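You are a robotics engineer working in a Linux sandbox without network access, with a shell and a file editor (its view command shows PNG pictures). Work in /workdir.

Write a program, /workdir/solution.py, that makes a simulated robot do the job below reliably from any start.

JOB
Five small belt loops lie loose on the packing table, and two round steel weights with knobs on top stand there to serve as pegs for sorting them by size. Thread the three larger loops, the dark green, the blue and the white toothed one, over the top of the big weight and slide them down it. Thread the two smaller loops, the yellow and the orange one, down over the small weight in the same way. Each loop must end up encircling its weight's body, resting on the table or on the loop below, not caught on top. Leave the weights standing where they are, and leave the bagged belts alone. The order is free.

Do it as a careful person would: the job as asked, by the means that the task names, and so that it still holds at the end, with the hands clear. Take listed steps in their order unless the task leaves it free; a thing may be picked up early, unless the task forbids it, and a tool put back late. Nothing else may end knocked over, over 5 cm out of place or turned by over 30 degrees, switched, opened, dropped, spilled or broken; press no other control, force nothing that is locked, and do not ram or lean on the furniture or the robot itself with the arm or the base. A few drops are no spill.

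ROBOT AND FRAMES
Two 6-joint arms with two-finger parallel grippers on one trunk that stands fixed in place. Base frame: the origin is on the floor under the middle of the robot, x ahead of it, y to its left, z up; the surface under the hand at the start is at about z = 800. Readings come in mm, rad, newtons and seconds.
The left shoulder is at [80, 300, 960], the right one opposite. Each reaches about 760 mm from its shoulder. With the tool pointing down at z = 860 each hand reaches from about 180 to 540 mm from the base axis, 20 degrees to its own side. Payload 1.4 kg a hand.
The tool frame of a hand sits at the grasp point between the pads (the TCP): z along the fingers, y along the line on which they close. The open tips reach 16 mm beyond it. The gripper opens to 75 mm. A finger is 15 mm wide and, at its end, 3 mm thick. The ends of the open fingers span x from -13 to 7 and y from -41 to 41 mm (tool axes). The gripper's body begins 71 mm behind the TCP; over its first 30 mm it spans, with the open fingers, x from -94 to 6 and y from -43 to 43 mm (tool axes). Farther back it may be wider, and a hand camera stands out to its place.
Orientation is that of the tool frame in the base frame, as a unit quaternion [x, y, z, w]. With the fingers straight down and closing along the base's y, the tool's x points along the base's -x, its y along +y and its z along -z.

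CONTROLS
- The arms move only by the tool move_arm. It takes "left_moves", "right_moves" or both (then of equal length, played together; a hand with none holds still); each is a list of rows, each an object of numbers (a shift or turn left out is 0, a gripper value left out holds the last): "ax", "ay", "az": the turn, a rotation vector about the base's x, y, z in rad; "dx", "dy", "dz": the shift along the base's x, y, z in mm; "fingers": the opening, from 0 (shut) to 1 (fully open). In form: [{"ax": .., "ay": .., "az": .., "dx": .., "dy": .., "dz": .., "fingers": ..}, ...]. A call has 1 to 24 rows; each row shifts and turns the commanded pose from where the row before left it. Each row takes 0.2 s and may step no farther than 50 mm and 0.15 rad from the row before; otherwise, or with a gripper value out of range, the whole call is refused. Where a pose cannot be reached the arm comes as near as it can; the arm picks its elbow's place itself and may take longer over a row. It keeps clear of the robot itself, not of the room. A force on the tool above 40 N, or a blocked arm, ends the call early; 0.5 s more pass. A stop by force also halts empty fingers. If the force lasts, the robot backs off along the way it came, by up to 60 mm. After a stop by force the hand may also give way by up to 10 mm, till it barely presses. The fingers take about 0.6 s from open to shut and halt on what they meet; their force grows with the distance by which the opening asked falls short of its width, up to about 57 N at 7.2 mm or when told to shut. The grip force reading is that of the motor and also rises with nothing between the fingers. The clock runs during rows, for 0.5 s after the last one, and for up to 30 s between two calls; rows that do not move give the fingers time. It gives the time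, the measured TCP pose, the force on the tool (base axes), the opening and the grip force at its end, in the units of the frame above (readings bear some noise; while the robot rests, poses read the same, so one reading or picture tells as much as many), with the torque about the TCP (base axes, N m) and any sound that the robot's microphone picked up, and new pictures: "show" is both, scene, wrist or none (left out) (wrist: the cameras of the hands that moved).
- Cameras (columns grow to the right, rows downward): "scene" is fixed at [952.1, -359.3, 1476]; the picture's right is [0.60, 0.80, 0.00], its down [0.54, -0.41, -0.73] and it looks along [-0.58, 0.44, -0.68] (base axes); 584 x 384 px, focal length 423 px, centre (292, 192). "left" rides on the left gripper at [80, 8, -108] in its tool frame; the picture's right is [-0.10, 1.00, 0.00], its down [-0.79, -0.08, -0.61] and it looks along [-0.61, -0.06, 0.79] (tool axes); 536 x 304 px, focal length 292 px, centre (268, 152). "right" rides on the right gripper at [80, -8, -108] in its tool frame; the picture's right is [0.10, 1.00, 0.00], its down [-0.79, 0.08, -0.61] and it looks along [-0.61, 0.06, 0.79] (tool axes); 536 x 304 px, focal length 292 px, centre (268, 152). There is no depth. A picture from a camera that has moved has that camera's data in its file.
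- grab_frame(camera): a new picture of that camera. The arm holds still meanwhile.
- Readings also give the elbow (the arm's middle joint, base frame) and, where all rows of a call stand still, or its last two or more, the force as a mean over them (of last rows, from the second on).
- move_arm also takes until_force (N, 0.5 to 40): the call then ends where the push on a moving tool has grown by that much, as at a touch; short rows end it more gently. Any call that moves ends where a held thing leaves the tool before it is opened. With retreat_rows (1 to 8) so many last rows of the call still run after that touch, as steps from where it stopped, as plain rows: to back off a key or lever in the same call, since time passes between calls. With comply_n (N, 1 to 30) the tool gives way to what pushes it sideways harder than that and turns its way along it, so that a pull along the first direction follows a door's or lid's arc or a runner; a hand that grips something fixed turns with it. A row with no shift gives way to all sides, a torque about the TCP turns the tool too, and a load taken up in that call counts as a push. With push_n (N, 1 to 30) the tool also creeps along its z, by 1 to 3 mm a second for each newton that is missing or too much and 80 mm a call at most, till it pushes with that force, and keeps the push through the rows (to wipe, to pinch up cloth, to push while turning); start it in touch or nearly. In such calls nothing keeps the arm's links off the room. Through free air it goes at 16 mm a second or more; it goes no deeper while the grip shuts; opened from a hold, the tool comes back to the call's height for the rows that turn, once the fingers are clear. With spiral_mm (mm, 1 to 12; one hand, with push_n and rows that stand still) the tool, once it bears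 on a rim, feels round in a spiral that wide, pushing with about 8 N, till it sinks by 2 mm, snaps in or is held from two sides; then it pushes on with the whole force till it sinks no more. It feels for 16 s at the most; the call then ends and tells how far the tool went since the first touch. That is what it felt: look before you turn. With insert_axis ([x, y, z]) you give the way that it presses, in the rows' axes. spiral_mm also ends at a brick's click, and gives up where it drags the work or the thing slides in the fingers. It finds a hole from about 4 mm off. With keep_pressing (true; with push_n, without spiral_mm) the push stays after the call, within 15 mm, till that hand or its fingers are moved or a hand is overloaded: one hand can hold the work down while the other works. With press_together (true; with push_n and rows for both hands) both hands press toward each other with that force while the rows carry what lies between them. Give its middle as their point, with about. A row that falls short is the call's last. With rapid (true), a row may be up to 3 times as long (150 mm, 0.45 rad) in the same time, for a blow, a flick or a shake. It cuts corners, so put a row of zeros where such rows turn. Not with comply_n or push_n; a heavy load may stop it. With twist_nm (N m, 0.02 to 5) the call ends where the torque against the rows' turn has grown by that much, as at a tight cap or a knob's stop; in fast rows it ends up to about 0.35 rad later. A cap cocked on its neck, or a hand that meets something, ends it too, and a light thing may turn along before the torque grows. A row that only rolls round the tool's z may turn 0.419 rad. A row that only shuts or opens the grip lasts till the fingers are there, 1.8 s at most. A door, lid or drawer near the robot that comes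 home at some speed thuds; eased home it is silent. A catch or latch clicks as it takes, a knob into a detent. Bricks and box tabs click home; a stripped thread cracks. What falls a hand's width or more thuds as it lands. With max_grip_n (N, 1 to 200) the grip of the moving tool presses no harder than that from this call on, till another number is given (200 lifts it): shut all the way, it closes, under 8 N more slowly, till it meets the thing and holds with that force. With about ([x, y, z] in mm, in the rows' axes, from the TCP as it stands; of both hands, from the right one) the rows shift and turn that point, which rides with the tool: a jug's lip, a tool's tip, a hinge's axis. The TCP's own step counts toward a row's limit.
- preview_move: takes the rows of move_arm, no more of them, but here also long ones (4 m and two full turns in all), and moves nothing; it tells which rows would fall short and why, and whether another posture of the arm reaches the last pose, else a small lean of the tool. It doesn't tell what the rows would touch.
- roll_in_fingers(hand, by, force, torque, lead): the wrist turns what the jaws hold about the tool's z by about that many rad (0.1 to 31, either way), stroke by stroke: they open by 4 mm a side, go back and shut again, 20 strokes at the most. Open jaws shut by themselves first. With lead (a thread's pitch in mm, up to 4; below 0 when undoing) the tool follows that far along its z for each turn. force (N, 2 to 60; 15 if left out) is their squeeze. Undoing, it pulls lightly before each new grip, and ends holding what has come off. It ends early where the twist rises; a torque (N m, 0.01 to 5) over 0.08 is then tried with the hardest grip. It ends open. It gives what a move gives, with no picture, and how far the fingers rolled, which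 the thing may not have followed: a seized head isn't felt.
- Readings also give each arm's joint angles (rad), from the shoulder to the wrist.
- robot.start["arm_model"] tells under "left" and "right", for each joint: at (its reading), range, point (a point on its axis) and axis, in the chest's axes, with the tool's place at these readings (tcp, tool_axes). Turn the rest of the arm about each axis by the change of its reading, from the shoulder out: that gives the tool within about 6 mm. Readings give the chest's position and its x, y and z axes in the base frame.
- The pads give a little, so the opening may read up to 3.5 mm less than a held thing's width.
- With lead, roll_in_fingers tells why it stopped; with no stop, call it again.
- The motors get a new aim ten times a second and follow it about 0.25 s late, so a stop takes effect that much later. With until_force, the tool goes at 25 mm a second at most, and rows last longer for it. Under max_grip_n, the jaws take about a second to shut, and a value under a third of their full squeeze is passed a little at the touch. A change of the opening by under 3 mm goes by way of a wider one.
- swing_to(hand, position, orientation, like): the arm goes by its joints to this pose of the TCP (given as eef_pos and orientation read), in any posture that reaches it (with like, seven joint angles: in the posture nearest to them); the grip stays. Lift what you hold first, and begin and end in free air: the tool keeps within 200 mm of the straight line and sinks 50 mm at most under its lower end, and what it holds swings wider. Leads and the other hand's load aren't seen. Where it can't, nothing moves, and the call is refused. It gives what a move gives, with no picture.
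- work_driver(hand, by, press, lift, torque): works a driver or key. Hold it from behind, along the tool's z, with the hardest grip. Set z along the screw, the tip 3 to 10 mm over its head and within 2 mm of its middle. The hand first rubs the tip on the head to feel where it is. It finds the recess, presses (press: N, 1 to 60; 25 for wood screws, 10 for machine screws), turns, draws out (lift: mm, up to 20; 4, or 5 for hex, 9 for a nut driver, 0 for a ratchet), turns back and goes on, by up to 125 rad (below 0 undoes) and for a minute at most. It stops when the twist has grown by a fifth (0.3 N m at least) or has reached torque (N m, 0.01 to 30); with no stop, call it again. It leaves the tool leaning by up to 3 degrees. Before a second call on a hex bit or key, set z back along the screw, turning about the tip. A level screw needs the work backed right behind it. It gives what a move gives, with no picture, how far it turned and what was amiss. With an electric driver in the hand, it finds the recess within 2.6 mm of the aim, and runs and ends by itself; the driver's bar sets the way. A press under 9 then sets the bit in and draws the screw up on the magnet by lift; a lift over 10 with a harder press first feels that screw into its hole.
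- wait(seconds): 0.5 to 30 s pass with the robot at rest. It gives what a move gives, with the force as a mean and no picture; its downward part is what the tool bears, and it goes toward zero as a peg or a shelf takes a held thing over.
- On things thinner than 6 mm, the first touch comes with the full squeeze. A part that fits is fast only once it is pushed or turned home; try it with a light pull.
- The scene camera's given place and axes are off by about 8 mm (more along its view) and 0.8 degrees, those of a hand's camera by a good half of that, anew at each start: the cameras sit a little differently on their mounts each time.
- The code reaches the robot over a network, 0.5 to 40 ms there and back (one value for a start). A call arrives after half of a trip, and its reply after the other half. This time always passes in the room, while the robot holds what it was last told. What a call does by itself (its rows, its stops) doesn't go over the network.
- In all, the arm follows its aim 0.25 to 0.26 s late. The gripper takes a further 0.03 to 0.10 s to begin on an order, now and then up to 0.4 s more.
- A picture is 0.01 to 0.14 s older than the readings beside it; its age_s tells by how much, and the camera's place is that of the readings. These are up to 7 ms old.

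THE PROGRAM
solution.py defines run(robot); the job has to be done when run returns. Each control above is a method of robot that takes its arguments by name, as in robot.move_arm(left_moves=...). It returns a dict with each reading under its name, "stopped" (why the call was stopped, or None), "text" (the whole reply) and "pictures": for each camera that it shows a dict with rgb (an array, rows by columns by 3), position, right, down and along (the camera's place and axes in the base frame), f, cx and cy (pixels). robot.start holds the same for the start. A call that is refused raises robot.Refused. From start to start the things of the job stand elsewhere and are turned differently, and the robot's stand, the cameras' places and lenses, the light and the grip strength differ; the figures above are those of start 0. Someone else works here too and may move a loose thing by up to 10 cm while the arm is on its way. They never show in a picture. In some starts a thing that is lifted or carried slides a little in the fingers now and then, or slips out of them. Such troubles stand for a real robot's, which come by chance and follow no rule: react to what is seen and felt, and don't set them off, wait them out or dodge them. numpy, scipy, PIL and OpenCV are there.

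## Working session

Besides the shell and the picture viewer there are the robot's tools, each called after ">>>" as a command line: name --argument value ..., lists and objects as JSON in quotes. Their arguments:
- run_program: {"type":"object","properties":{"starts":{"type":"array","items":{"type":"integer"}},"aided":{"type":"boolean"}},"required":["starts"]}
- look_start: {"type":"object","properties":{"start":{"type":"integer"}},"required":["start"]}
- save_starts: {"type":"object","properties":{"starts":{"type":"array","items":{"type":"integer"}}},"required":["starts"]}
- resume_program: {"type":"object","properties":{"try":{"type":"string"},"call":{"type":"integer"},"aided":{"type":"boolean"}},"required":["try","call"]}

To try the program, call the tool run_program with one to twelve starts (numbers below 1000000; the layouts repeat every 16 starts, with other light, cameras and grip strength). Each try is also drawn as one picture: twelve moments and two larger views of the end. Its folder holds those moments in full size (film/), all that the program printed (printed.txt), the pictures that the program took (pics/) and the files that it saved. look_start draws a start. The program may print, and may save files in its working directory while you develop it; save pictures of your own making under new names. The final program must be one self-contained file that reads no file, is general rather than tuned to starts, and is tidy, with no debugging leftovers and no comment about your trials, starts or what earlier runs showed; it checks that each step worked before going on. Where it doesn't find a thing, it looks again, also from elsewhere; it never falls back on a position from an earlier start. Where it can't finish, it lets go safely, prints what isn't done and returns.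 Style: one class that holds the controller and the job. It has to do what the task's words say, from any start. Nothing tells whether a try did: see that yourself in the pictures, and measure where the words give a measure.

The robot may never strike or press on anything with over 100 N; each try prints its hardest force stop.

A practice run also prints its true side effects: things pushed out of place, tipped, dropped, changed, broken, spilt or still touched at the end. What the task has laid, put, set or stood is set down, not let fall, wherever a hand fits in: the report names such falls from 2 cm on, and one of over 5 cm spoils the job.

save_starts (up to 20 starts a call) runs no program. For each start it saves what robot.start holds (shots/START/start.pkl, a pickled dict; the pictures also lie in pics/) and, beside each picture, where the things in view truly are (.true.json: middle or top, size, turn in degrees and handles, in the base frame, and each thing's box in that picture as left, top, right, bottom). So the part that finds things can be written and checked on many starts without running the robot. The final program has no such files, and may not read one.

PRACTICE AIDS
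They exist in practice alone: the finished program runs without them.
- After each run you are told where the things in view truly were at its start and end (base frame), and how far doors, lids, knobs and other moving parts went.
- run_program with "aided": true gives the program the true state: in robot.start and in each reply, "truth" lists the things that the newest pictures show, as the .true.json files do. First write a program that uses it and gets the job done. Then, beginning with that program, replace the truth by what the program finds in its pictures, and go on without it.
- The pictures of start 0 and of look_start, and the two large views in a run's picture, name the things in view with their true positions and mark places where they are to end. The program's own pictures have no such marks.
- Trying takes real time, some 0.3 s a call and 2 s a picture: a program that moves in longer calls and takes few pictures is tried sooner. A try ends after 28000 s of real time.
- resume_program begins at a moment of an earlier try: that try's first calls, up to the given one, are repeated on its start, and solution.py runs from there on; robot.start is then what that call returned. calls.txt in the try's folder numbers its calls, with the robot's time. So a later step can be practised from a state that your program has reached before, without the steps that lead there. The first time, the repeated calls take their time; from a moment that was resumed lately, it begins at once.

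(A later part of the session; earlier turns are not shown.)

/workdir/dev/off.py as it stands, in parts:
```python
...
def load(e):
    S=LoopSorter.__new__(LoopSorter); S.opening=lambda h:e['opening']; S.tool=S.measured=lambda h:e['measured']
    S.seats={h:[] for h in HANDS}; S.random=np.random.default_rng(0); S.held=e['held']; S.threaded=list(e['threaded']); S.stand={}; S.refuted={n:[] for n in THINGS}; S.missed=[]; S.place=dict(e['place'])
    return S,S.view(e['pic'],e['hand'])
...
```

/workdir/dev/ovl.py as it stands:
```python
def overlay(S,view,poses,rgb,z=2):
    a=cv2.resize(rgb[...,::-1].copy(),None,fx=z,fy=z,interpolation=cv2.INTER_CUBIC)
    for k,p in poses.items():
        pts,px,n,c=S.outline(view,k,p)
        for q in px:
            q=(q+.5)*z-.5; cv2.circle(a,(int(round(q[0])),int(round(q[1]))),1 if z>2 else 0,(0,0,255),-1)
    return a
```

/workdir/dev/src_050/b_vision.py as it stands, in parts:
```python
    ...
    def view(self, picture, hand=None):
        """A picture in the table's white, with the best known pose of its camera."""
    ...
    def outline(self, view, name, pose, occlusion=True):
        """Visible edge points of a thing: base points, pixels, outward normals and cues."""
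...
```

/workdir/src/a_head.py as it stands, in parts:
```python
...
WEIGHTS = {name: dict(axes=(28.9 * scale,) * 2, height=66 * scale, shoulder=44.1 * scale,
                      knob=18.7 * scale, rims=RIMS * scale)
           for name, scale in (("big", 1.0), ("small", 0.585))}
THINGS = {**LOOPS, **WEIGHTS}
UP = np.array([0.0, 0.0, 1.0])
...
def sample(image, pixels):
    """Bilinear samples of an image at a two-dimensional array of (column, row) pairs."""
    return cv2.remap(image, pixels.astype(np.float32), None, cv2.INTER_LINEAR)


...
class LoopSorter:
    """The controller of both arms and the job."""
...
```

```bash
cd /workdir && cp dev/solution_053.py solution.py; f=runs/055_start175/trace.txt; wc -l $f; grep -n "SETBACK\|TRUTH\|discover\|CHOOSE" $f | cut -c1-170 | head -120
```

```text
689 runs/055_start175/trace.txt
5:  5   6.0 discover v3 None blue [ 436.8 -126.7  800. ] 0 [439.0, -139.0, 808.0] 0
6:  5   6.0 discover v3 None white [441.   19.7 800. ] 0 [444.0, 7.0, 808.0] 0
7:  5   6.0 discover v3 None orange [411.  254.2 800. ] 0 [415.0, 240.0, 804.0] 0
8:  5   6.0 discover v3 None yellow [384.1 124.4 800. ] 0 [388.0, 111.0, 806.0] 0
9:  5   6.0 discover v3 None green [ 701.  -131.7  800. ] 0 [702.0, -144.0, 806.0] 0
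10:  5   6.0 discover v3 None big [572.9  50.2 800. ] 0 [574.0, 38.0, 833.0] 0
11:  5   6.0 discover v3 None small [486.1 236.4 800. ] 0 [490.0, 223.0, 819.0] 0
15:  7  15.1 CHOOSE blue None left lean 30 nu 50 excess 18
50: 31  54.5    TRUTH blue [573.0, 43.0, 818.0] -> [572.0, 44.0, 808.0] tilt 0
60: 36  62.1 CHOOSE white None left lean 30 nu 50 excess -3
110: 68 113.5 CHOOSE orange None left lean 0 nu 80 excess -50
124: 79 129.5 discover v27 left small False False [490.0, 223.0, 819.0] 0
125: 80 129.5 discover v28 None small [486.  236.5 800. ] 0 [490.0, 223.0, 819.0] 0
129: 82 135.1 discover v29 left small False False [490.0, 223.0, 819.0] 0
130: 83 135.1 discover v30 None small [486.1 236.5 800. ] 0 [490.0, 223.0, 819.0] 0
134: 85 140.1 discover v31 left small False False [490.0, 223.0, 819.0] 0
135: 86 140.1 discover v32 None small [485.8 236.5 800. ] 0 [490.0, 223.0, 819.0] 0
136: 86 140.1 SETBACK the small weight is not where it was
142: 93 154.4    TRUTH orange [478.0, 292.0, 901.0] -> [566.0, 156.0, 804.0] tilt 0
146: 96 162.2 discover v35 None small [737.6 295.7 800. ] 0 [490.0, 223.0, 819.0] 0
149: 98 171.9 discover v36 left small False False [490.0, 223.0, 819.0] 0
150: 99 171.9 discover v37 None small [737.3 295.7 800. ] 0 [490.0, 223.0, 819.0] 0
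153:101 180.5 discover v38 left small False False [490.0, 223.0, 819.0] 0
154:102 180.5 discover v39 None small [ 612.4 -479.7  800. ] 0 [490.0, 223.0, 819.0] 0
156:104 193.7 SETBACK the left hand did not get where it was sent
161:109 205.4 discover v40 right small False False [490.0, 223.0, 819.0] 0
162:110 205.4 discover v41 None small [795.  316.7 800. ] 0 [490.0, 223.0, 819.0] 0
165:113 220.0 discover v42 right small False False [490.0, 223.0, 819.0] 0
166:114 220.0 discover v43 None small [795.  316.5 800. ] 0 [490.0, 223.0, 819.0] 0
169:116 227.8 SETBACK the right hand did not get where it was sent
174:120 239.8 discover v44 left small False False [490.0, 223.0, 819.0] 0
175:121 239.8 discover v45 None small [ 649.7 -476.2  800. ] 0 [490.0, 223.0, 819.0] 0
177:122 253.0 SETBACK the left hand did not get where it was sent
182:127 264.1 discover v46 right small False False [490.0, 223.0, 819.0] 0
183:128 264.1 discover v47 None small [ 663.6 -482.9  800. ] 0 [490.0, 223.0, 819.0] 0
186:130 273.8 discover v48 right small False False [490.0, 223.0, 819.0] 0
187:131 273.8 discover v49 None small [816.1 341.4 800. ] 0 [490.0, 223.0, 819.0] 0
189:133 291.9 SETBACK the right hand did not get where it was sent
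193:138 304.8    TRUTH orange [566.0, 156.0, 804.0] -> [558.0, 168.0, 804.0] tilt 0
194:138 304.8    TRUTH white [567.0, 35.0, 824.0] -> [600.0, 115.0, 824.0] tilt 0
195:138 304.8    TRUTH big [574.0, 38.0, 833.0] -> [598.0, 122.0, 833.0] tilt 0
196:138 304.8    TRUTH blue [572.0, 44.0, 808.0] -> [600.0, 118.0, 808.0] tilt 0
198:138 304.8 discover v50 left small False False [490.0, 223.0, 819.0] 0
199:139 304.8 discover v51 None small [608.8 156.2 800. ] 0 [490.0, 223.0, 819.0] 0
202:141 311.9 discover v52 left small False False [490.0, 223.0, 819.0] 0
203:142 311.9 discover v53 None small [737.3 295.9 800. ] 0 [490.0, 223.0, 819.0] 0
206:144 326.2 discover v54 left small False False [490.0, 223.0, 819.0] 0
207:145 326.2 discover v55 None small [609.4 156.5 800. ] 0 [490.0, 223.0, 819.0] 0
208:145 326.2 SETBACK the small weight is not where it was
211:147 335.4 discover v56 left small False False [490.0, 223.0, 819.0] 0
212:148 335.4 discover v57 None small [794.1 318.  800. ] 0 [490.0, 223.0, 819.0] 0
215:150 346.2 discover v58 left small False False [490.0, 223.0, 819.0] 0
216:151 346.2 discover v59 None small [604.8 169.5 800. ] 0 [490.0, 223.0, 819.0] 0
219:153 353.3 discover v60 left small False False [490.0, 223.0, 819.0] 0
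220:154 353.3 discover v61 None small [789.7 327.7 800. ] 0 [490.0, 223.0, 819.0] 0
221:154 353.3 SETBACK the small weight is not where it was
224:156 366.8 discover v62 left small False False [490.0, 223.0, 819.0] 0
225:157 366.8 discover v63 None small [794.6 317.2 800. ] 0 [490.0, 223.0, 819.0] 0
228:159 378.6 discover v64 left small False False [490.0, 223.0, 819.0] 0
229:160 378.6 discover v65 None small [789.7 327.6 800. ] 0 [490.0, 223.0, 819.0] 0
232:162 390.9 discover v66 left small False False [490.0, 223.0, 819.0] 0
233:163 390.9 discover v67 None small [841.9 344.1 800. ] 0 [490.0, 223.0, 819.0] 0
234:163 390.9 SETBACK the small weight is not where it was
237:165 403.3 discover v68 left small False False [490.0, 223.0, 819.0] 0
238:166 403.3 discover v69 None small [815.9 341.1 800. ] 0 [490.0, 223.0, 819.0] 0
241:168 412.8 discover v70 left small False False [490.0, 223.0, 819.0] 0
242:169 412.8 discover v71 None small [820.6 332.2 800. ] 0 [490.0, 223.0, 819.0] 0
245:171 424.4 discover v72 left small False False [490.0, 223.0, 819.0] 0
246:172 424.4 discover v73 None small [603.4 116.3 800. ] 0 [490.0, 223.0, 819.0] 0
247:172 424.4 SETBACK the small weight is not where it was
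250:174 439.3 discover v74 left small False False [490.0, 223.0, 819.0] 0
251:175 439.3 discover v75 None small False False [490.0, 223.0, 819.0] 0
254:177 453.2 discover v76 left small False False [490.0, 223.0, 819.0] 0
255:178 453.2 discover v77 None small [611.9  97.5 800. ] 0 [490.0, 223.0, 819.0] 0
258:180 466.4 discover v78 left small False False [490.0, 223.0, 819.0] 0
259:181 466.4 discover v79 None small [769.6 303.4 800. ] 0 [490.0, 223.0, 819.0] 0
260:181 466.4 SETBACK the small weight is not where it was
263:183 478.8 discover v80 left small False False [490.0, 223.0, 819.0] 0
264:184 478.8 discover v81 None small False False [490.0, 223.0, 819.0] 0
267:186 495.4 discover v82 left small False False [490.0, 223.0, 819.0] 0
268:187 495.4 discover v83 None small [649.7 144.3 800. ] 0 [490.0, 223.0, 819.0] 0
271:189 513.8 discover v84 left small False False [490.0, 223.0, 819.0] 0
272:190 513.8 discover v85 None small [ 656.9 -438.9  800. ] 0 [490.0, 223.0, 819.0] 0
273:190 513.8 SETBACK the small weight is not where it was
277:193 534.8 discover v86 right small False False [490.0, 223.0, 819.0] 0
278:194 534.8 discover v87 None small False False [490.0, 223.0, 819.0] 0
286:198 553.7 SETBACK the orange loop or its goal is out of reach
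290:200 557.6 SETBACK the yellow loop or its goal is out of reach
295:203 561.1 SETBACK the yellow loop or its goal is out of reach
299:205 563.7 SETBACK the yellow loop or its goal is out of reach
303:207 566.2 SETBACK the yellow loop or its goal is out of reach
307:209 568.6 SETBACK the yellow loop or its goal is out of reach
311:211 570.9 SETBACK the yellow loop or its goal is out of reach
315:213 573.2 SETBACK the yellow loop or its goal is out of reach
319:215 575.5 SETBACK the yellow loop or its goal is out of reach
323:217 578.2 SETBACK the yellow loop or its goal is out of reach
327:219 580.8 SETBACK the yellow loop or its goal is out of reach
331:221 583.1 SETBACK the yellow loop or its goal is out of reach
335:223 585.5 SETBACK the yellow loop or its goal is out of reach
339:225 590.1 CHOOSE green None right lean 47 nu 30 excess 30
352:235 606.5 discover v105 right big [598.3 130.7 800. ] 0 [598.0, 122.0, 833.0] 0
358:237 612.4 SETBACK the big weight is out of reach with this grip
364:244 622.5    TRUTH green [415.0, 131.0, 921.0] -> [442.0, 22.0, 806.0] tilt 0
371:248 633.5 CHOOSE green None left lean 24 nu 40 excess 2
401:268 664.8 SETBACK the green loop caught on the big weight
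425:281 684.9 SETBACK something holds the left hand up
445:292 702.1 SETBACK the green loop caught on the big weight
452:300 713.1    TRUTH green [595.0, 121.0, 872.0] -> [413.0, 15.0, 806.0] tilt 0
458:303 718.5 CHOOSE green None left lean 24 nu 30 excess -5
513:341 771.7 SETBACK not round the big weight: blue, white
515:343 775.8 discover v134 None blue False False [600.0, 118.0, 808.0] 0
516:343 775.8 discover v134 None white False False [600.0, 115.0, 824.0] 0
519:345 782.5 discover v135 left blue [606.4 127.4 800. ] 0 [600.0, 118.0, 808.0] 0
520:345 782.5 discover v135 left white False False [600.0, 115.0, 824.0] 0
527:348 809.3 SETBACK the orange loop or its goal is out of reach
532:350 813.0 SETBACK the orange loop or its goal is out of reach
537:352 816.0 SETBACK the orange loop or its goal is out of reach
542:354 818.7 SETBACK the orange loop or its goal is out of reach
547:356 821.6 SETBACK the orange loop or its goal is out of reach
552:358 824.1 SETBACK the orange loop or its goal is out of reach
```

View /workdir/runs/055_start175/film.png

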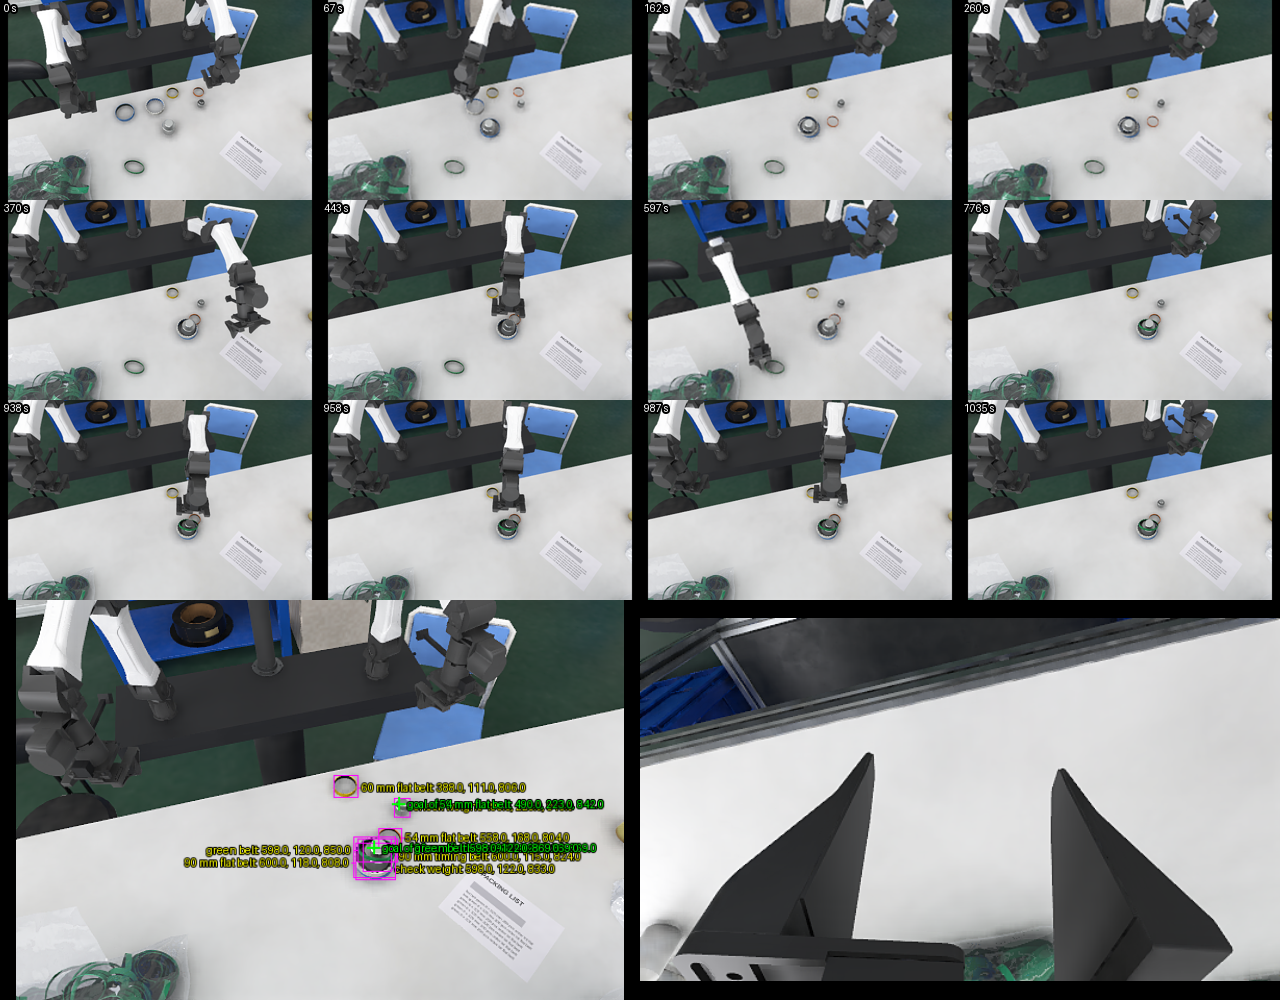

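```bash
cd /workdir && sed -n "108,200p" runs/055_start175/trace.txt | cut -c1-190; python3 dev/vw.py 055:175 27 29 31 26
```

```text
 68 113.5    match v24 yellow 0.65 [ 4.3 -0.6 -1.9] [ 0.3 -0.  -0. ] n 119 sp 15.0
 68 113.5    match v24 small 0.57 [ 2.5  2.6 -2.7] [ 0.2  0.1 -0. ] n 247 sp 15.0
 68 113.5 CHOOSE orange None left lean 0 nu 80 excess -50
 69 116.0 move l [408.1 231.8 902. ] lean 0 hd -10 miss [-2.7  1.8 -1.5] rot 0.9 F [-4.8, 1.5, -1.0] op 30.1 
 70 117.9 move l [408.1 231.8 837.6] lean 0 hd -10 miss [-1.4 -0.7  1.1] rot 0.4 F [0.9, -0.3, 1.8] op 30.1 
 71 118.7    match v25 orange 0.78 [-0.3 -3.4 -0.8] [ 0.2 -0.3  0. ] n 100 sp 5.6
 71 118.7    fix [-3.5 17.1  0.5] [ 3.1  2.8 -0.1]
 72 120.0 move l [408.1 231.8 837.6] lean 0 hd -10 miss [-1.  -0.9 -0.1] rot 0.2 F [1.8, 0.1, -0.9] op 30.1 
 73 122.0 move l [408.1 231.8 809. ] lean 0 hd -10 miss [ 0.3 -0.1 -6.9] rot 0.2 F [-0.2, 0.1, 6.4] op 30.1 T
 74 122.9 move l [408.1 231.8 815.5] lean 0 hd -10 miss [-0.9 -0.5 -1.1] rot 0.3 F [-3.4, 0.9, 1.6] op 30.1 T
 75 124.1 grip 0.0 -> 5.8
 76 126.5 move l [410.7 232.5 909.6] lean 0 hd -10 miss [-1.2  0.3  0.6] rot 0.2 F [1.1, 0.4, -2.6] op 5.8 
 77 127.2    match v26 orange 0.78 [ 3.1  0.3 -2.8] [ 1.4 -1.1  0. ] n 66 sp 5.0
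 78 128.8 move l [472.2 286.8 913.3] lean 0 hd -8 miss [ 0.4 -0.3 -0.3] rot 0.2 F [-7.5, -0.3, -1.8] op 5.6 
 79 129.5    match v27 orange 0.78 [ 0.4  0.3 -0.6] [ 0.7 -0.  -0. ] n 66 sp 5.0
 79 129.5    match v27 small 0.54 [-1.3  3.4  1.2] [-0.  0. -0.] n 241 sp 11.3
 79 129.5 discover v27 left small False False [490.0, 223.0, 819.0] 0
 80 129.5 discover v28 None small [486.  236.5 800. ] 0 [490.0, 223.0, 819.0] 0
 81 134.4 move l [450.  287.4 942. ] lean 0 hd -8 miss [2.1 0.7 0.2] rot 0.5 F [6.6, 0.2, 2.1] op 5.5 
 82 135.1    match v29 orange 0.79 [-0.1  0.  -0.4] [0.1 0.3 0. ] n 66 sp 5.0
 82 135.1    match v29 small 0.54 [ 3.9  4.7 -0.8] [ 1. -1.  0.] n 240 sp 18.0
 82 135.1 discover v29 left small False False [490.0, 223.0, 819.0] 0
 83 135.1 discover v30 None small [486.1 236.5 800. ] 0 [490.0, 223.0, 819.0] 0
 84 139.3 move l [470.  284.4 914.6] lean 0 hd -8 miss [-0.3 -0.9  0.4] rot 0.3 F [-10.2, 1.4, -2.8] op 5.4 
 85 140.1    match v31 orange 0.78 [-0.3 -0.2  0. ] [-0.1  0.4  0. ] n 66 sp 5.0
 85 140.1    match v31 small 0.49 [ 8.6 -0.8 -7.5] [-1.9 -4.   0. ] n 244 sp 18.1
 85 140.1 discover v31 left small False False [490.0, 223.0, 819.0] 0
 86 140.1 discover v32 None small [485.8 236.5 800. ] 0 [490.0, 223.0, 819.0] 0
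 86 140.1 SETBACK the small weight is not where it was
 88 147.3 move l [542.3 171.9 914.3] lean 2 hd -90 miss [-6.2  3.3 12.2] rot 5.9 F [9.9, -2.7, 0.1] op 5.0 
 89 149.3 move l [542.3 171.9 835.3] lean 2 hd -90 miss [-1.7  0.5 -2.4] rot 0.3 F [-7.6, 3.4, -0.2] op 5.0 
 90 151.1 move l [542.3 171.9 813.3] lean 2 hd -90 miss [ 0.3  0.4 -6.4] rot 0.3 F [8.3, -2.7, 2.8] op 5.0 T
 91 152.1 grip 10.0 -> 9.8
 92 153.6 move l [542.  171.5 831.7] lean 2 hd -90 miss [ 1.   0.2 -1.5] rot 0.2 F [-7.1, 2.5, -0.3] op 9.8 T
 93 154.4    TRUTH orange [478.0, 292.0, 901.0] -> [566.0, 156.0, 804.0] tilt 0
 93 154.4    match v34 orange 0.81 [ -0.5   1.7 -12. ] [-0.8  0.6 -0.2] n 84 sp 3.0
 94 156.7 move l [541.1 171.3 903.5] lean 2 hd -90 miss [-4.5  0.8  1.2] rot 5.2 F [3.6, -2.7, -1.3] op 9.8 
 95 162.2 move l [300. 380. 950.] lean 0 hd 17 miss [ 3.3  1.4 -1.3] rot 0.7 F [4.3, 0.4, 1.1] op 9.8 
 96 162.2 discover v35 None small [737.6 295.7 800. ] 0 [490.0, 223.0, 819.0] 0
 97 171.2 move l [658.2 296.2 903.1] lean 35 hd -0 miss [ 1.3  2.1 -2.2] rot 0.1 F [-11.2, -0.4, -1.7] op 75.0 
 98 171.9    match v36 small 0.43 [27.5 10.1 -7. ] [ 0.9 -3.4 -0. ] n 251 sp 32.0
 98 171.9 discover v36 left small False False [490.0, 223.0, 819.0] 0
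 99 171.9 discover v37 None small [737.3 295.7 800. ] 0 [490.0, 223.0, 819.0] 0
100 179.8 move l [617.4 296.5 943.4] lean 30 hd -0 miss [-0.6  0.5  1.4] rot 0.2 F [-4.9, 0.6, -2.6] op 75.0 
101 180.5    match v38 small 0.55 [ 61.3  30.5 -13.5] [ 4.2 -3.   0. ] n 254 sp 32.1
101 180.5 discover v38 left small False False [490.0, 223.0, 819.0] 0
102 180.5 discover v39 None small [ 612.4 -479.7  800. ] 0 [490.0, 223.0, 819.0] 0
104 193.7 move l [ 557.2 -401.8  902. ] lean 47 hd -55 miss [ 63.1 -90.6  -3.1] rot 33.5 F [1.7, -1.0, -1.3] op 75.0 
104 193.7 SETBACK the left hand did not get where it was sent
105 195.7 move l [ 494.  -311.2  966.2] lean 80 hd -55 miss [ 1.6 -1.   0.8] rot 1.4 F [3.9, -5.8, -0.5] op 75.0 
107 201.8 move l [300. 380. 950.] lean 0 hd 17 miss [ 0.3  1.8 -3.5] rot 0.3 F [-3.9, -1.6, -1.6] op 75.0 
108 204.6 move r [ 552.8 -460.3  903.5] lean 24 hd -18 miss [10.   2.  -6.1] rot 1.6 F [-8.0, 2.8, 1.9] op 75.0 
109 205.4    match v40 small 0.25 [ -2.6  -6.3 -11. ] [-1.2  1.2  0. ] n 246 sp 20.1
109 205.4 discover v40 right small False False [490.0, 223.0, 819.0] 0
110 205.4 discover v41 None small [795.  316.7 800. ] 0 [490.0, 223.0, 819.0] 0
112 219.3 move r [675.2 216.2 942. ] lean 47 hd 40 miss [28.3 21.2  6.3] rot 36.9 F [0.0, 0.0, 0.2] op 75.0 
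113 220.0    match v42 small 0.00 [0. 0. 0.] [0. 0. 0.] n 0 sp 30.8
113 220.0 discover v42 right small False False [490.0, 223.0, 819.0] 0
114 220.0 discover v43 None small [795.  316.5 800. ] 0 [490.0, 223.0, 819.0] 0
115 225.4 move r [646.8 195.  973. ] lean 84 hd 39 miss [1.6 2.9 6.5] rot 1.6 F [6.1, 4.8, -2.4] op 75.0 
116 227.8 move r [721.9 255.2 902. ] lean 47 hd 40 miss [ 65.3  52.9 -18.7] rot 50.5 F [-2.0, -0.3, 2.4] op 75.0 
116 227.8 SETBACK the right hand did not get where it was sent
117 230.0 move r [656.6 202.3 999.5] lean 97 hd 39 miss [ 2.5  1.3 11.9] rot 0.5 F [1.2, 1.2, -1.9] op 75.0 
118 235.4 move r [ 300. -380.  950.] lean 0 hd -17 miss [ 3.3 -0.8  3.2] rot 1.1 F [-1.4, 1.0, -0.7] op 75.0 
119 239.0 move l [703.4 314.4 902.4] lean 44 hd 1 miss [ 3.2 -1.  -0.3] rot 0.2 F [-9.0, 0.6, -2.3] op 75.0 
120 239.8    match v44 small 0.48 [ 49.1  11.5 -33.5] [ 2.6 -3.5 -0. ] n 241 sp 48.6
120 239.8 discover v44 left small False False [490.0, 223.0, 819.0] 0
121 239.8 discover v45 None small [ 649.7 -476.2  800. ] 0 [490.0, 223.0, 819.0] 0
122 253.0 move l [ 555.1 -351.7  942. ] lean 47 hd -53 miss [ 40.1 -51.5  -3.9] rot 39.5 F [2.3, -3.4, 1.3] op 75.0 
122 253.0 SETBACK the left hand did not get where it was sent
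123 254.4 move l [ 515.  -300.2  977.9] lean 87 hd -53 miss [ 1.3 -0.9 -0.7] rot 0.4 F [-1.7, 2.9, -1.9] op 75.0 
125 260.6 move l [300. 380. 950.] lean 0 hd 17 miss [-0.5  0.3  2.7] rot 0.7 F [-3.0, -2.2, -1.6] op 75.0 
126 263.4 move r [ 580.8 -455.6  903.4] lean 30 hd -17 miss [15.3 -1.4 -0.6] rot 2.3 F [-10.2, 2.7, 2.1] op 75.0 
127 264.1    match v46 small 0.29 [-17.1  -4.9 -10.8] [ 0.5 -1.1 -0. ] n 249 sp 42.2
127 264.1 discover v46 right small False False [490.0, 223.0, 819.0] 0
128 264.1 discover v47 None small [ 663.6 -482.9  800. ] 0 [490.0, 223.0, 819.0] 0
129 273.0 move r [ 562.7 -452.3  943.5] lean 24 hd -17 miss [ 0.8 -0.5  5.6] rot 0.2 F [-10.6, 3.5, -3.6] op 75.0 
130 273.8    match v48 small 0.53 [106.3   0.6  27.8] [9.  1.1 0. ] n 238 sp 42.2
130 273.8 discover v48 right small False False [490.0, 223.0, 819.0] 0
131 273.8 discover v49 None small [816.1 341.4 800. ] 0 [490.0, 223.0, 819.0] 0
133 291.9 move r [743.4 279.6 902. ] lean 47 hd 40 miss [ 71.7  97.1 -60.1] rot 58.0 F [-2.8, -7.1, 7.2] op 75.0 
133 291.9 SETBACK the right hand did not get where it was sent
134 293.9 move r [ 671.6  182.6 1014. ] lean 105 hd 36 miss [ 1.2  1.2 -8.4] rot 1.1 F [2.6, 2.3, -1.1] op 75.0 
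136 300.0 move r [ 300. -380.  950.] lean 0 hd -17 miss [-0.1  1.1  3.3] rot 1.1 F [-2.3, 0.5, -0.3] op 75.0 
137 303.8 move l [720.8 336.1 902. ] lean 47 hd 3 miss [-3.7  0.5 -4.3] rot 0.8 F [-14.8, -1.4, -1.4] op 75.0 
138 304.8    TRUTH orange [566.0, 156.0, 804.0] -> [558.0, 168.0, 804.0] tilt 0
138 304.8    TRUTH white [567.0, 35.0, 824.0] -> [600.0, 115.0, 824.0] tilt 0
138 304.8    TRUTH big [574.0, 38.0, 833.0] -> [598.0, 122.0, 833.0] tilt 0
138 304.8    TRUTH blue [572.0, 44.0, 808.0] -> [600.0, 118.0, 808.0] tilt 0
138 304.8    match v50 small 0.48 [ 65.8  -6.7 -36.2] [2.2 4.6 0. ] n 237 sp 60.0
138 304.8 discover v50 left small False False [490.0, 223.0, 819.0] 0
139 304.8 discover v51 None small [608.8 156.2 800. ] 0 [490.0, 223.0, 819.0] 0
140 311.1 move l [521.4 179.1 943.4] lean 18 hd -15 miss [4.8 0.8 7.7] rot 1.3 F [3.9, -1.0, -1.0] op 75.0 
```

View /workdir/view/s.png

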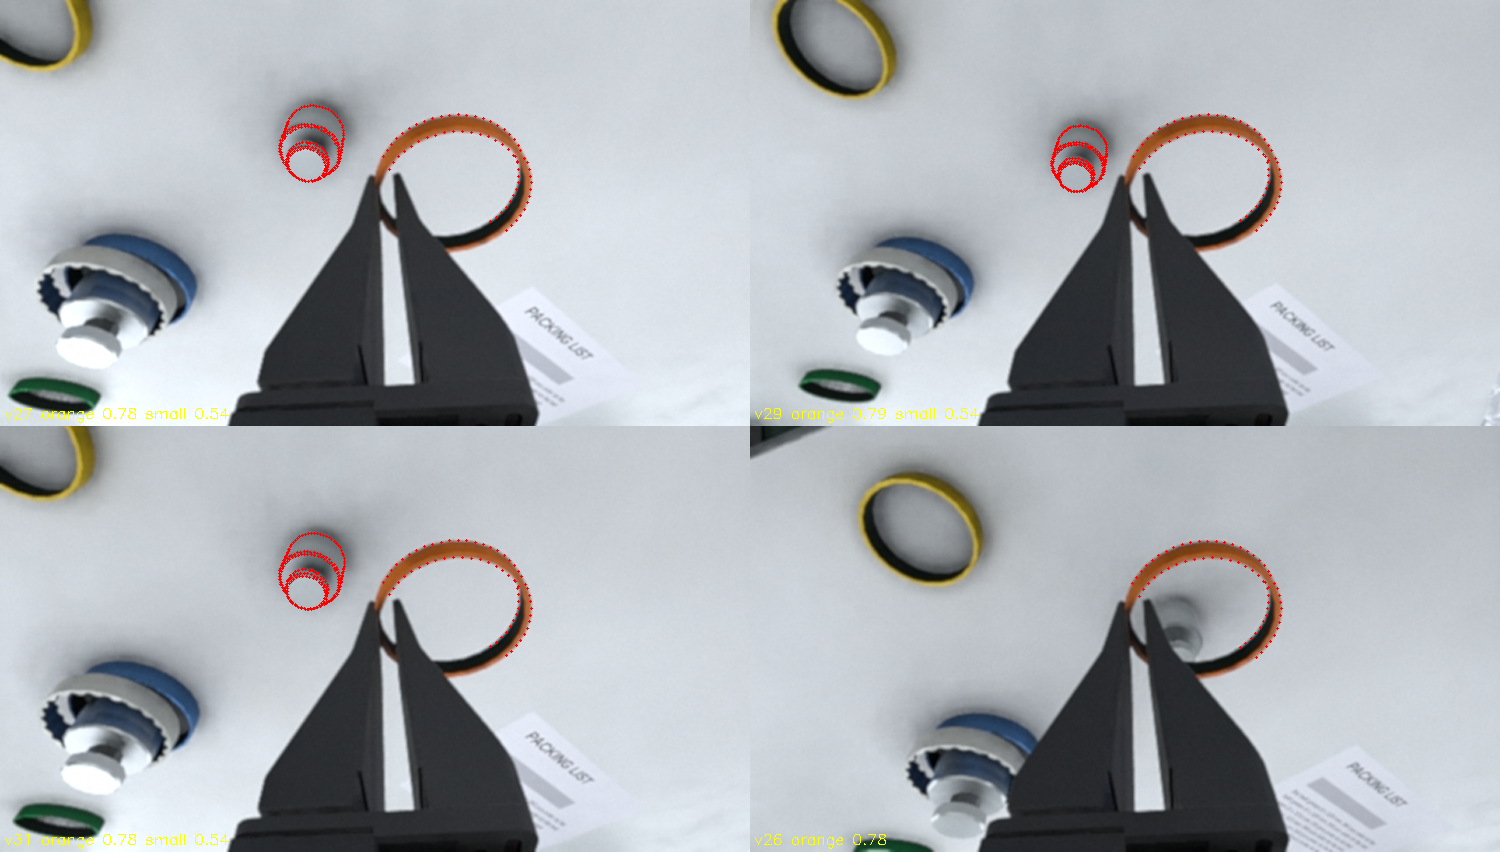

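```bash
cd /workdir && cat > dev/t_dir.py <<'E'
import sys,pickle,glob
from multiprocessing import Pool
exec(''.join(open('src/%s.py'%n).read() for n in ('a_head','b_vision')))
cv2.setNumThreads(1)
def work(d):
    V=pickle.load(open(d+'/views.pkl','rb')); out=[]
    for e in V:
        ms=[m for m in e['matches'] if m['name'] in WEIGHTS and m['name'] in e['truth']]
        if not ms: continue
        S=LoopSorter.__new__(LoopSorter); S.align=lambda v:0; S.opening=lambda h:e['opening']; S.tool=S.measured=lambda h:np.eye(4)
        v=S.view(e['pic'],e['hand']); g=v['image'].mean(axis=2)
        sl=np.dstack([cv2.Sobel(g,-1,1,0),cv2.Sobel(g,-1,0,1)])/8
        for m in ms:
            if m['share']<0.35: continue
            v['pose']=m['cam']; v['tool']=m['tool']; S.place=m['place']
            pts,px,nr,cue=S.outline(v,m['name'],m['pose'])
            if len(px)<30: continue
            s=sample(sl,px[None])[0]; al=(s*nr).sum(1)**2; tot=(s**2).sum(1)
            sc=[((2*al-tot)/(tot+eps**2)).mean() for eps in (0.002,0.004,0.008)]
            t=np.array(e['truth'][m['name']]['centre'],float)
            mid=m['pose'][:3,3]+UP*THINGS[m['name']]['height']/2
            ray=(mid-m['cam'][:3,3]); ray/=norm(ray); dv=t-mid
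            out.append((d,e['n'],m['name'],bool(e['hand']),m['share'],norm(dv-ray*(dv@ray)),norm(dv),len(px),*sc,len(e['threaded'])))
    return out
if __name__=='__main__':
    ds=[d for r in sys.argv[1:] for d in sorted(glob.glob('runs/%s_*'%r)) if glob.glob(d+'/views.pkl')]
    with Pool(2) as p: R=sum(p.map(work,ds),[])
    pickle.dump(R,open('view/dir.pkl','wb')); print(len(ds),len(R))
E
time OMP_NUM_THREADS=1 timeout 500 python3 dev/t_dir.py 055 054 050 051 052 048 046 045
cat > dev/t_dir2.py <<'E'
import pickle,numpy as np
np.set_printoptions(precision=2,suppress=True,linewidth=200)
R=pickle.load(open('view/dir.pkl','rb'))
for hand in (True,False):
  for name in ('small','big'):
    r=[x for x in R if x[2]==name and x[3]==hand]
    for lab,sel in (('true',[x for x in r if x[5]<22 and x[6]<35]),('false',[x for x in r if x[5]>45])):
        if not sel: continue
        a=np.array([[x[4],*x[8:11]] for x in sel]); q=(0,0.5,2,10,50) if lab=='true' else (50,90,98,99.5,100)
        print('hand' if hand else 'scene',name,lab,len(a),*[np.percentile(a[:,i],q) for i in range(4)])
E
python3 dev/t_dir2.py
```

```text
50 2611
hand small true 590 [0.37 0.44 0.5  0.58 0.69] [0.23 0.3  0.39 0.48 0.62] [0.23 0.3  0.38 0.48 0.62] [0.23 0.3  0.37 0.46 0.6 ]
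hand small false 170 [0.44 0.51 0.66 0.7  0.7 ] [0.14 0.41 0.68 0.71 0.73] [0.13 0.4  0.67 0.7  0.72] [0.13 0.38 0.65 0.68 0.69]
hand big true 889 [0.35 0.37 0.4  0.57 0.74] [0.03 0.27 0.35 0.52 0.74] [0.05 0.27 0.34 0.51 0.73] [0.08 0.25 0.31 0.5  0.72]
hand big false 50 [0.41 0.47 0.49 0.58 0.61] [0.28 0.55 0.63 0.64 0.64] [0.28 0.53 0.62 0.62 0.63] [0.28 0.49 0.58 0.59 0.59]
scene small true 121 [0.53 0.56 0.59 0.71 0.77] [0.32 0.33 0.36 0.49 0.63] [0.32 0.33 0.36 0.49 0.63] [0.3  0.31 0.35 0.49 0.63]
scene small false 415 [0.56 0.67 0.69 0.69 0.71] [0.17 0.47 0.78 0.81 0.84] [0.17 0.47 0.76 0.79 0.83] [0.16 0.46 0.7  0.73 0.77]
scene big true 86 [0.41 0.41 0.51 0.64 0.7 ] [0.26 0.26 0.33 0.51 0.59] [0.25 0.25 0.33 0.5  0.59] [0.21 0.21 0.31 0.5  0.58]
scene big false 99 [0.47 0.51 0.53 0.57 0.59] [0.41 0.59 0.65 0.68 0.7 ] [0.4  0.58 0.64 0.67 0.69] [0.37 0.52 0.6  0.63 0.64]
real	0m28.542s
user	0m52.887s
sys	0m1.894s
```

```bash
cd /workdir && python3 - <<'E'
import pickle,numpy as np
R=pickle.load(open('view/dir.pkl','rb'))
f=lambda x:'%s v%d %s sh %.2f off %.0f n %d dir %.2f'%(x[0][5:],x[1],x[2],x[4],x[5],x[7],x[9])
print('FALSE hand'); L=[f(x) for x in R if x[3] and x[5]>45 and (x[4]>0.5 or x[9]>0.38 and x[4]>0.42)]
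for i in range(0,len(L),3): print(' | '.join(L[i:i+3]))
print('TRUE low'); L=[f(x) for x in R if x[3] and x[5]<22 and x[6]<35 and x[4]<0.58 and x[7]>190 and x[11]<=2 and (x[2]=='small' or x[11]==0)]
for i in range(0,len(L),3): print(' | '.join(L[i:i+3]))
print('FALSE scene'); L=[f(x) for x in R if not x[3] and x[5]>45 and x[4]>0.58 and x[9]>0.3]
for i in range(0,min(len(L),60),3): print(' | '.join(L[i:i+3]))
print('first scene'); a=np.array([[x[4],x[9]] for x in R if not x[3] and x[1]==3 and x[5]<22]); print(np.percentile(a,(0,2,10,50),axis=0).T)
print([f(x) for x in R if not x[3] and x[1]==3 and x[5]>45 and x[4]>0.55])
E
```

```text
FALSE hand
055_start175 v27 small sh 0.50 off 120 n 65 dir 0.26 | 055_start175 v38 small sh 0.55 off 171 n 254 dir 0.17 | 055_start175 v38 small sh 0.53 off 175 n 242 dir 0.11
055_start175 v48 small sh 0.53 off 677 n 238 dir 0.28 | 055_start175 v52 small sh 0.46 off 105 n 247 dir 0.41 | 055_start175 v52 small sh 0.42 off 105 n 247 dir 0.40
055_start175 v52 small sh 0.48 off 137 n 49 dir 0.51 | 055_start175 v52 small sh 0.48 off 103 n 247 dir 0.41 | 055_start175 v54 small sh 0.47 off 149 n 162 dir 0.65
055_start175 v58 small sh 0.51 off 171 n 251 dir 0.08 | 055_start175 v58 small sh 0.51 off 171 n 242 dir 0.17 | 055_start175 v60 small sh 0.52 off 122 n 60 dir 0.42
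055_start175 v62 small sh 0.50 off 159 n 238 dir 0.15 | 055_start175 v64 small sh 0.51 off 172 n 241 dir 0.13 | 055_start175 v68 small sh 0.54 off 167 n 242 dir 0.25
055_start175 v70 small sh 0.53 off 187 n 250 dir 0.13 | 055_start175 v74 small sh 0.43 off 116 n 249 dir 0.46 | 055_start175 v76 small sh 0.47 off 111 n 252 dir 0.48
055_start175 v82 small sh 0.53 off 174 n 241 dir 0.13 | 055_start175 v82 small sh 0.50 off 174 n 241 dir 0.11 | 055_start175 v88 small sh 0.58 off 648 n 241 dir 0.13
052_start317 v79 big sh 0.42 off 144 n 224 dir 0.62 | 052_start317 v99 big sh 0.47 off 57 n 226 dir 0.38 | 052_start317 v102 big sh 0.44 off 61 n 190 dir 0.48
052_start317 v156 big sh 0.42 off 149 n 218 dir 0.55 | 052_start317 v165 big sh 0.44 off 56 n 228 dir 0.47 | 046_start227 v18 small sh 0.69 off 53 n 242 dir 0.69
046_start227 v29 big sh 0.61 off 52 n 73 dir 0.50 | 046_start227 v29 small sh 0.70 off 64 n 240 dir 0.69 | 046_start227 v32 small sh 0.63 off 51 n 239 dir 0.56
046_start227 v33 small sh 0.61 off 68 n 135 dir 0.56 | 046_start227 v34 small sh 0.66 off 66 n 130 dir 0.66 | 046_start227 v35 small sh 0.66 off 64 n 160 dir 0.72
046_start227 v36 small sh 0.63 off 64 n 134 dir 0.66 | 046_start227 v38 small sh 0.70 off 59 n 236 dir 0.68
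TRUE low
055_start175 v24 small sh 0.57 off 16 n 247 dir 0.39 | 055_start175 v27 small sh 0.54 off 18 n 241 dir 0.48 | 055_start175 v27 small sh 0.54 off 19 n 243 dir 0.53
055_start175 v29 small sh 0.54 off 18 n 240 dir 0.43 | 055_start175 v29 small sh 0.54 off 18 n 239 dir 0.42 | 055_start175 v31 small sh 0.49 off 15 n 244 dir 0.51
055_start175 v31 small sh 0.54 off 17 n 241 dir 0.47 | 050_start145 v16 small sh 0.48 off 14 n 203 dir 0.23 | 051_start145 v16 small sh 0.47 off 14 n 236 dir 0.36
048_start317 v7 big sh 0.56 off 7 n 229 dir 0.50 | 048_start317 v7 big sh 0.57 off 7 n 229 dir 0.50 | 048_start317 v7 big sh 0.57 off 7 n 229 dir 0.50
048_start317 v7 big sh 0.56 off 7 n 229 dir 0.50 | 048_start317 v9 big sh 0.54 off 5 n 232 dir 0.44 | 048_start317 v9 big sh 0.54 off 5 n 232 dir 0.44
048_start317 v9 big sh 0.54 off 5 n 232 dir 0.44 | 048_start317 v9 big sh 0.54 off 5 n 232 dir 0.44 | 048_start317 v9 big sh 0.40 off 8 n 233 dir 0.42
048_start317 v9 big sh 0.39 off 6 n 231 dir 0.32 | 048_start317 v11 big sh 0.52 off 5 n 229 dir 0.47 | 048_start317 v11 big sh 0.52 off 5 n 229 dir 0.47
048_start317 v11 big sh 0.52 off 5 n 229 dir 0.47 | 048_start317 v11 big sh 0.43 off 5 n 230 dir 0.47 | 046_start225 v12 small sh 0.57 off 7 n 243 dir 0.39
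046_start225 v16 small sh 0.56 off 7 n 244 dir 0.38 | 046_start225 v27 small sh 0.55 off 7 n 245 dir 0.40 | 046_start225 v28 small sh 0.58 off 11 n 229 dir 0.39
046_start226 v18 small sh 0.57 off 15 n 229 dir 0.46 | 046_start226 v20 small sh 0.56 off 16 n 211 dir 0.50 | 046_start226 v22 small sh 0.58 off 13 n 214 dir 0.53
046_start226 v23 small sh 0.58 off 13 n 231 dir 0.43 | 046_start226 v28 small sh 0.57 off 14 n 203 dir 0.37 | 046_start226 v31 small sh 0.54 off 14 n 199 dir 0.41
046_start228 v9 small sh 0.44 off 8 n 222 dir 0.46 | 046_start228 v12 small sh 0.42 off 9 n 242 dir 0.41 | 046_start228 v14 big sh 0.38 off 8 n 230 dir 0.39
046_start228 v14 small sh 0.41 off 7 n 242 dir 0.36 | 046_start229 v20 small sh 0.56 off 18 n 246 dir 0.48 | 045_start225 v13 small sh 0.53 off 7 n 237 dir 0.38
045_start225 v32 small sh 0.56 off 8 n 247 dir 0.48 | 045_start225 v40 small sh 0.56 off 9 n 244 dir 0.50 | 045_start226 v18 small sh 0.58 off 13 n 219 dir 0.56
045_start228 v12 small sh 0.54 off 10 n 244 dir 0.33 | 045_start228 v16 small sh 0.49 off 11 n 243 dir 0.43 | 045_start229 v20 small sh 0.37 off 19 n 245 dir 0.27
045_start229 v24 small sh 0.54 off 18 n 246 dir 0.40
FALSE scene
055_start167 v3 small sh 0.62 off 188 n 68 dir 0.34 | 055_start175 v35 small sh 0.68 off 177 n 41 dir 0.63 | 055_start175 v37 small sh 0.68 off 176 n 38 dir 0.66
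055_start175 v39 small sh 0.67 off 176 n 36 dir 0.67 | 055_start175 v39 small sh 0.61 off 721 n 253 dir 0.31 | 055_start175 v41 small sh 0.67 off 176 n 35 dir 0.66
055_start175 v41 small sh 0.68 off 177 n 41 dir 0.62 | 055_start175 v45 small sh 0.67 off 176 n 39 dir 0.67 | 055_start175 v47 small sh 0.63 off 98 n 245 dir 0.65
055_start175 v49 small sh 0.62 off 98 n 245 dir 0.59 | 055_start175 v49 small sh 0.67 off 176 n 39 dir 0.66 | 055_start175 v49 small sh 0.68 off 177 n 41 dir 0.63
055_start175 v55 small sh 0.61 off 140 n 254 dir 0.30 | 055_start175 v63 small sh 0.58 off 140 n 254 dir 0.32 | 055_start175 v65 small sh 0.59 off 140 n 254 dir 0.32
055_start175 v67 small sh 0.60 off 140 n 254 dir 0.32 | 055_start175 v67 small sh 0.60 off 140 n 254 dir 0.32 | 055_start175 v67 small sh 0.62 off 132 n 232 dir 0.75
055_start175 v71 small sh 0.60 off 140 n 254 dir 0.31 | 055_start175 v71 small sh 0.60 off 140 n 254 dir 0.31 | 055_start175 v71 small sh 0.60 off 134 n 232 dir 0.75
055_start175 v73 small sh 0.60 off 140 n 254 dir 0.31 | 055_start175 v73 small sh 0.60 off 140 n 254 dir 0.31 | 055_start175 v73 small sh 0.60 off 132 n 231 dir 0.79
055_start175 v79 small sh 0.59 off 77 n 245 dir 0.36 | 055_start175 v81 small sh 0.60 off 140 n 254 dir 0.33 | 055_start175 v81 small sh 0.59 off 132 n 230 dir 0.77
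055_start175 v83 small sh 0.61 off 131 n 231 dir 0.77 | 055_start175 v83 small sh 0.61 off 131 n 232 dir 0.76 | 055_start175 v83 small sh 0.61 off 131 n 232 dir 0.77
055_start175 v85 small sh 0.61 off 131 n 231 dir 0.77 | 055_start175 v85 small sh 0.61 off 131 n 232 dir 0.77 | 055_start175 v85 small sh 0.61 off 131 n 235 dir 0.75
055_start175 v87 small sh 0.59 off 140 n 254 dir 0.32 | 051_start231 v3 small sh 0.62 off 147 n 54 dir 0.72 | 046_start220 v3 small sh 0.58 off 97 n 56 dir 0.52
046_start227 v3 small sh 0.59 off 273 n 38 dir 0.82 | 045_start227 v3 small sh 0.59 off 273 n 39 dir 0.83
first scene
[[0.65041281 0.66365999 0.69042248 0.73380817]
 [0.46591206 0.48732505 0.57157223 0.65059898]]
['055_start154 v3 small sh 0.59 off 272 n 116 dir 0.23', '055_start167 v3 small sh 0.62 off 188 n 68 dir 0.34', '055_start505 v3 small sh 0.56 off 238 n 49 dir 0.54', '054_start505 v3 small sh 0.56 off 237 n 49 dir 0.54', '050_start317 v3 small sh 0.57 off 283 n 248 dir 0.18', '051_start230 v3 small sh 0.56 off 204 n 117 dir 0.59', '051_start231 v3 small sh 0.62 off 147 n 54 dir 0.72', '051_start234 v3 small sh 0.61 off 253 n 216 dir 0.17', '051_start235 v3 small sh 0.56 off 158 n 44 dir 0.71', '048_start317 v3 small sh 0.58 off 283 n 248 dir 0.18', '046_start220 v3 small sh 0.58 off 97 n 56 dir 0.52', '046_start227 v3 small sh 0.59 off 273 n 38 dir 0.82', '045_start227 v3 small sh 0.59 off 273 n 39 dir 0.83']
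```

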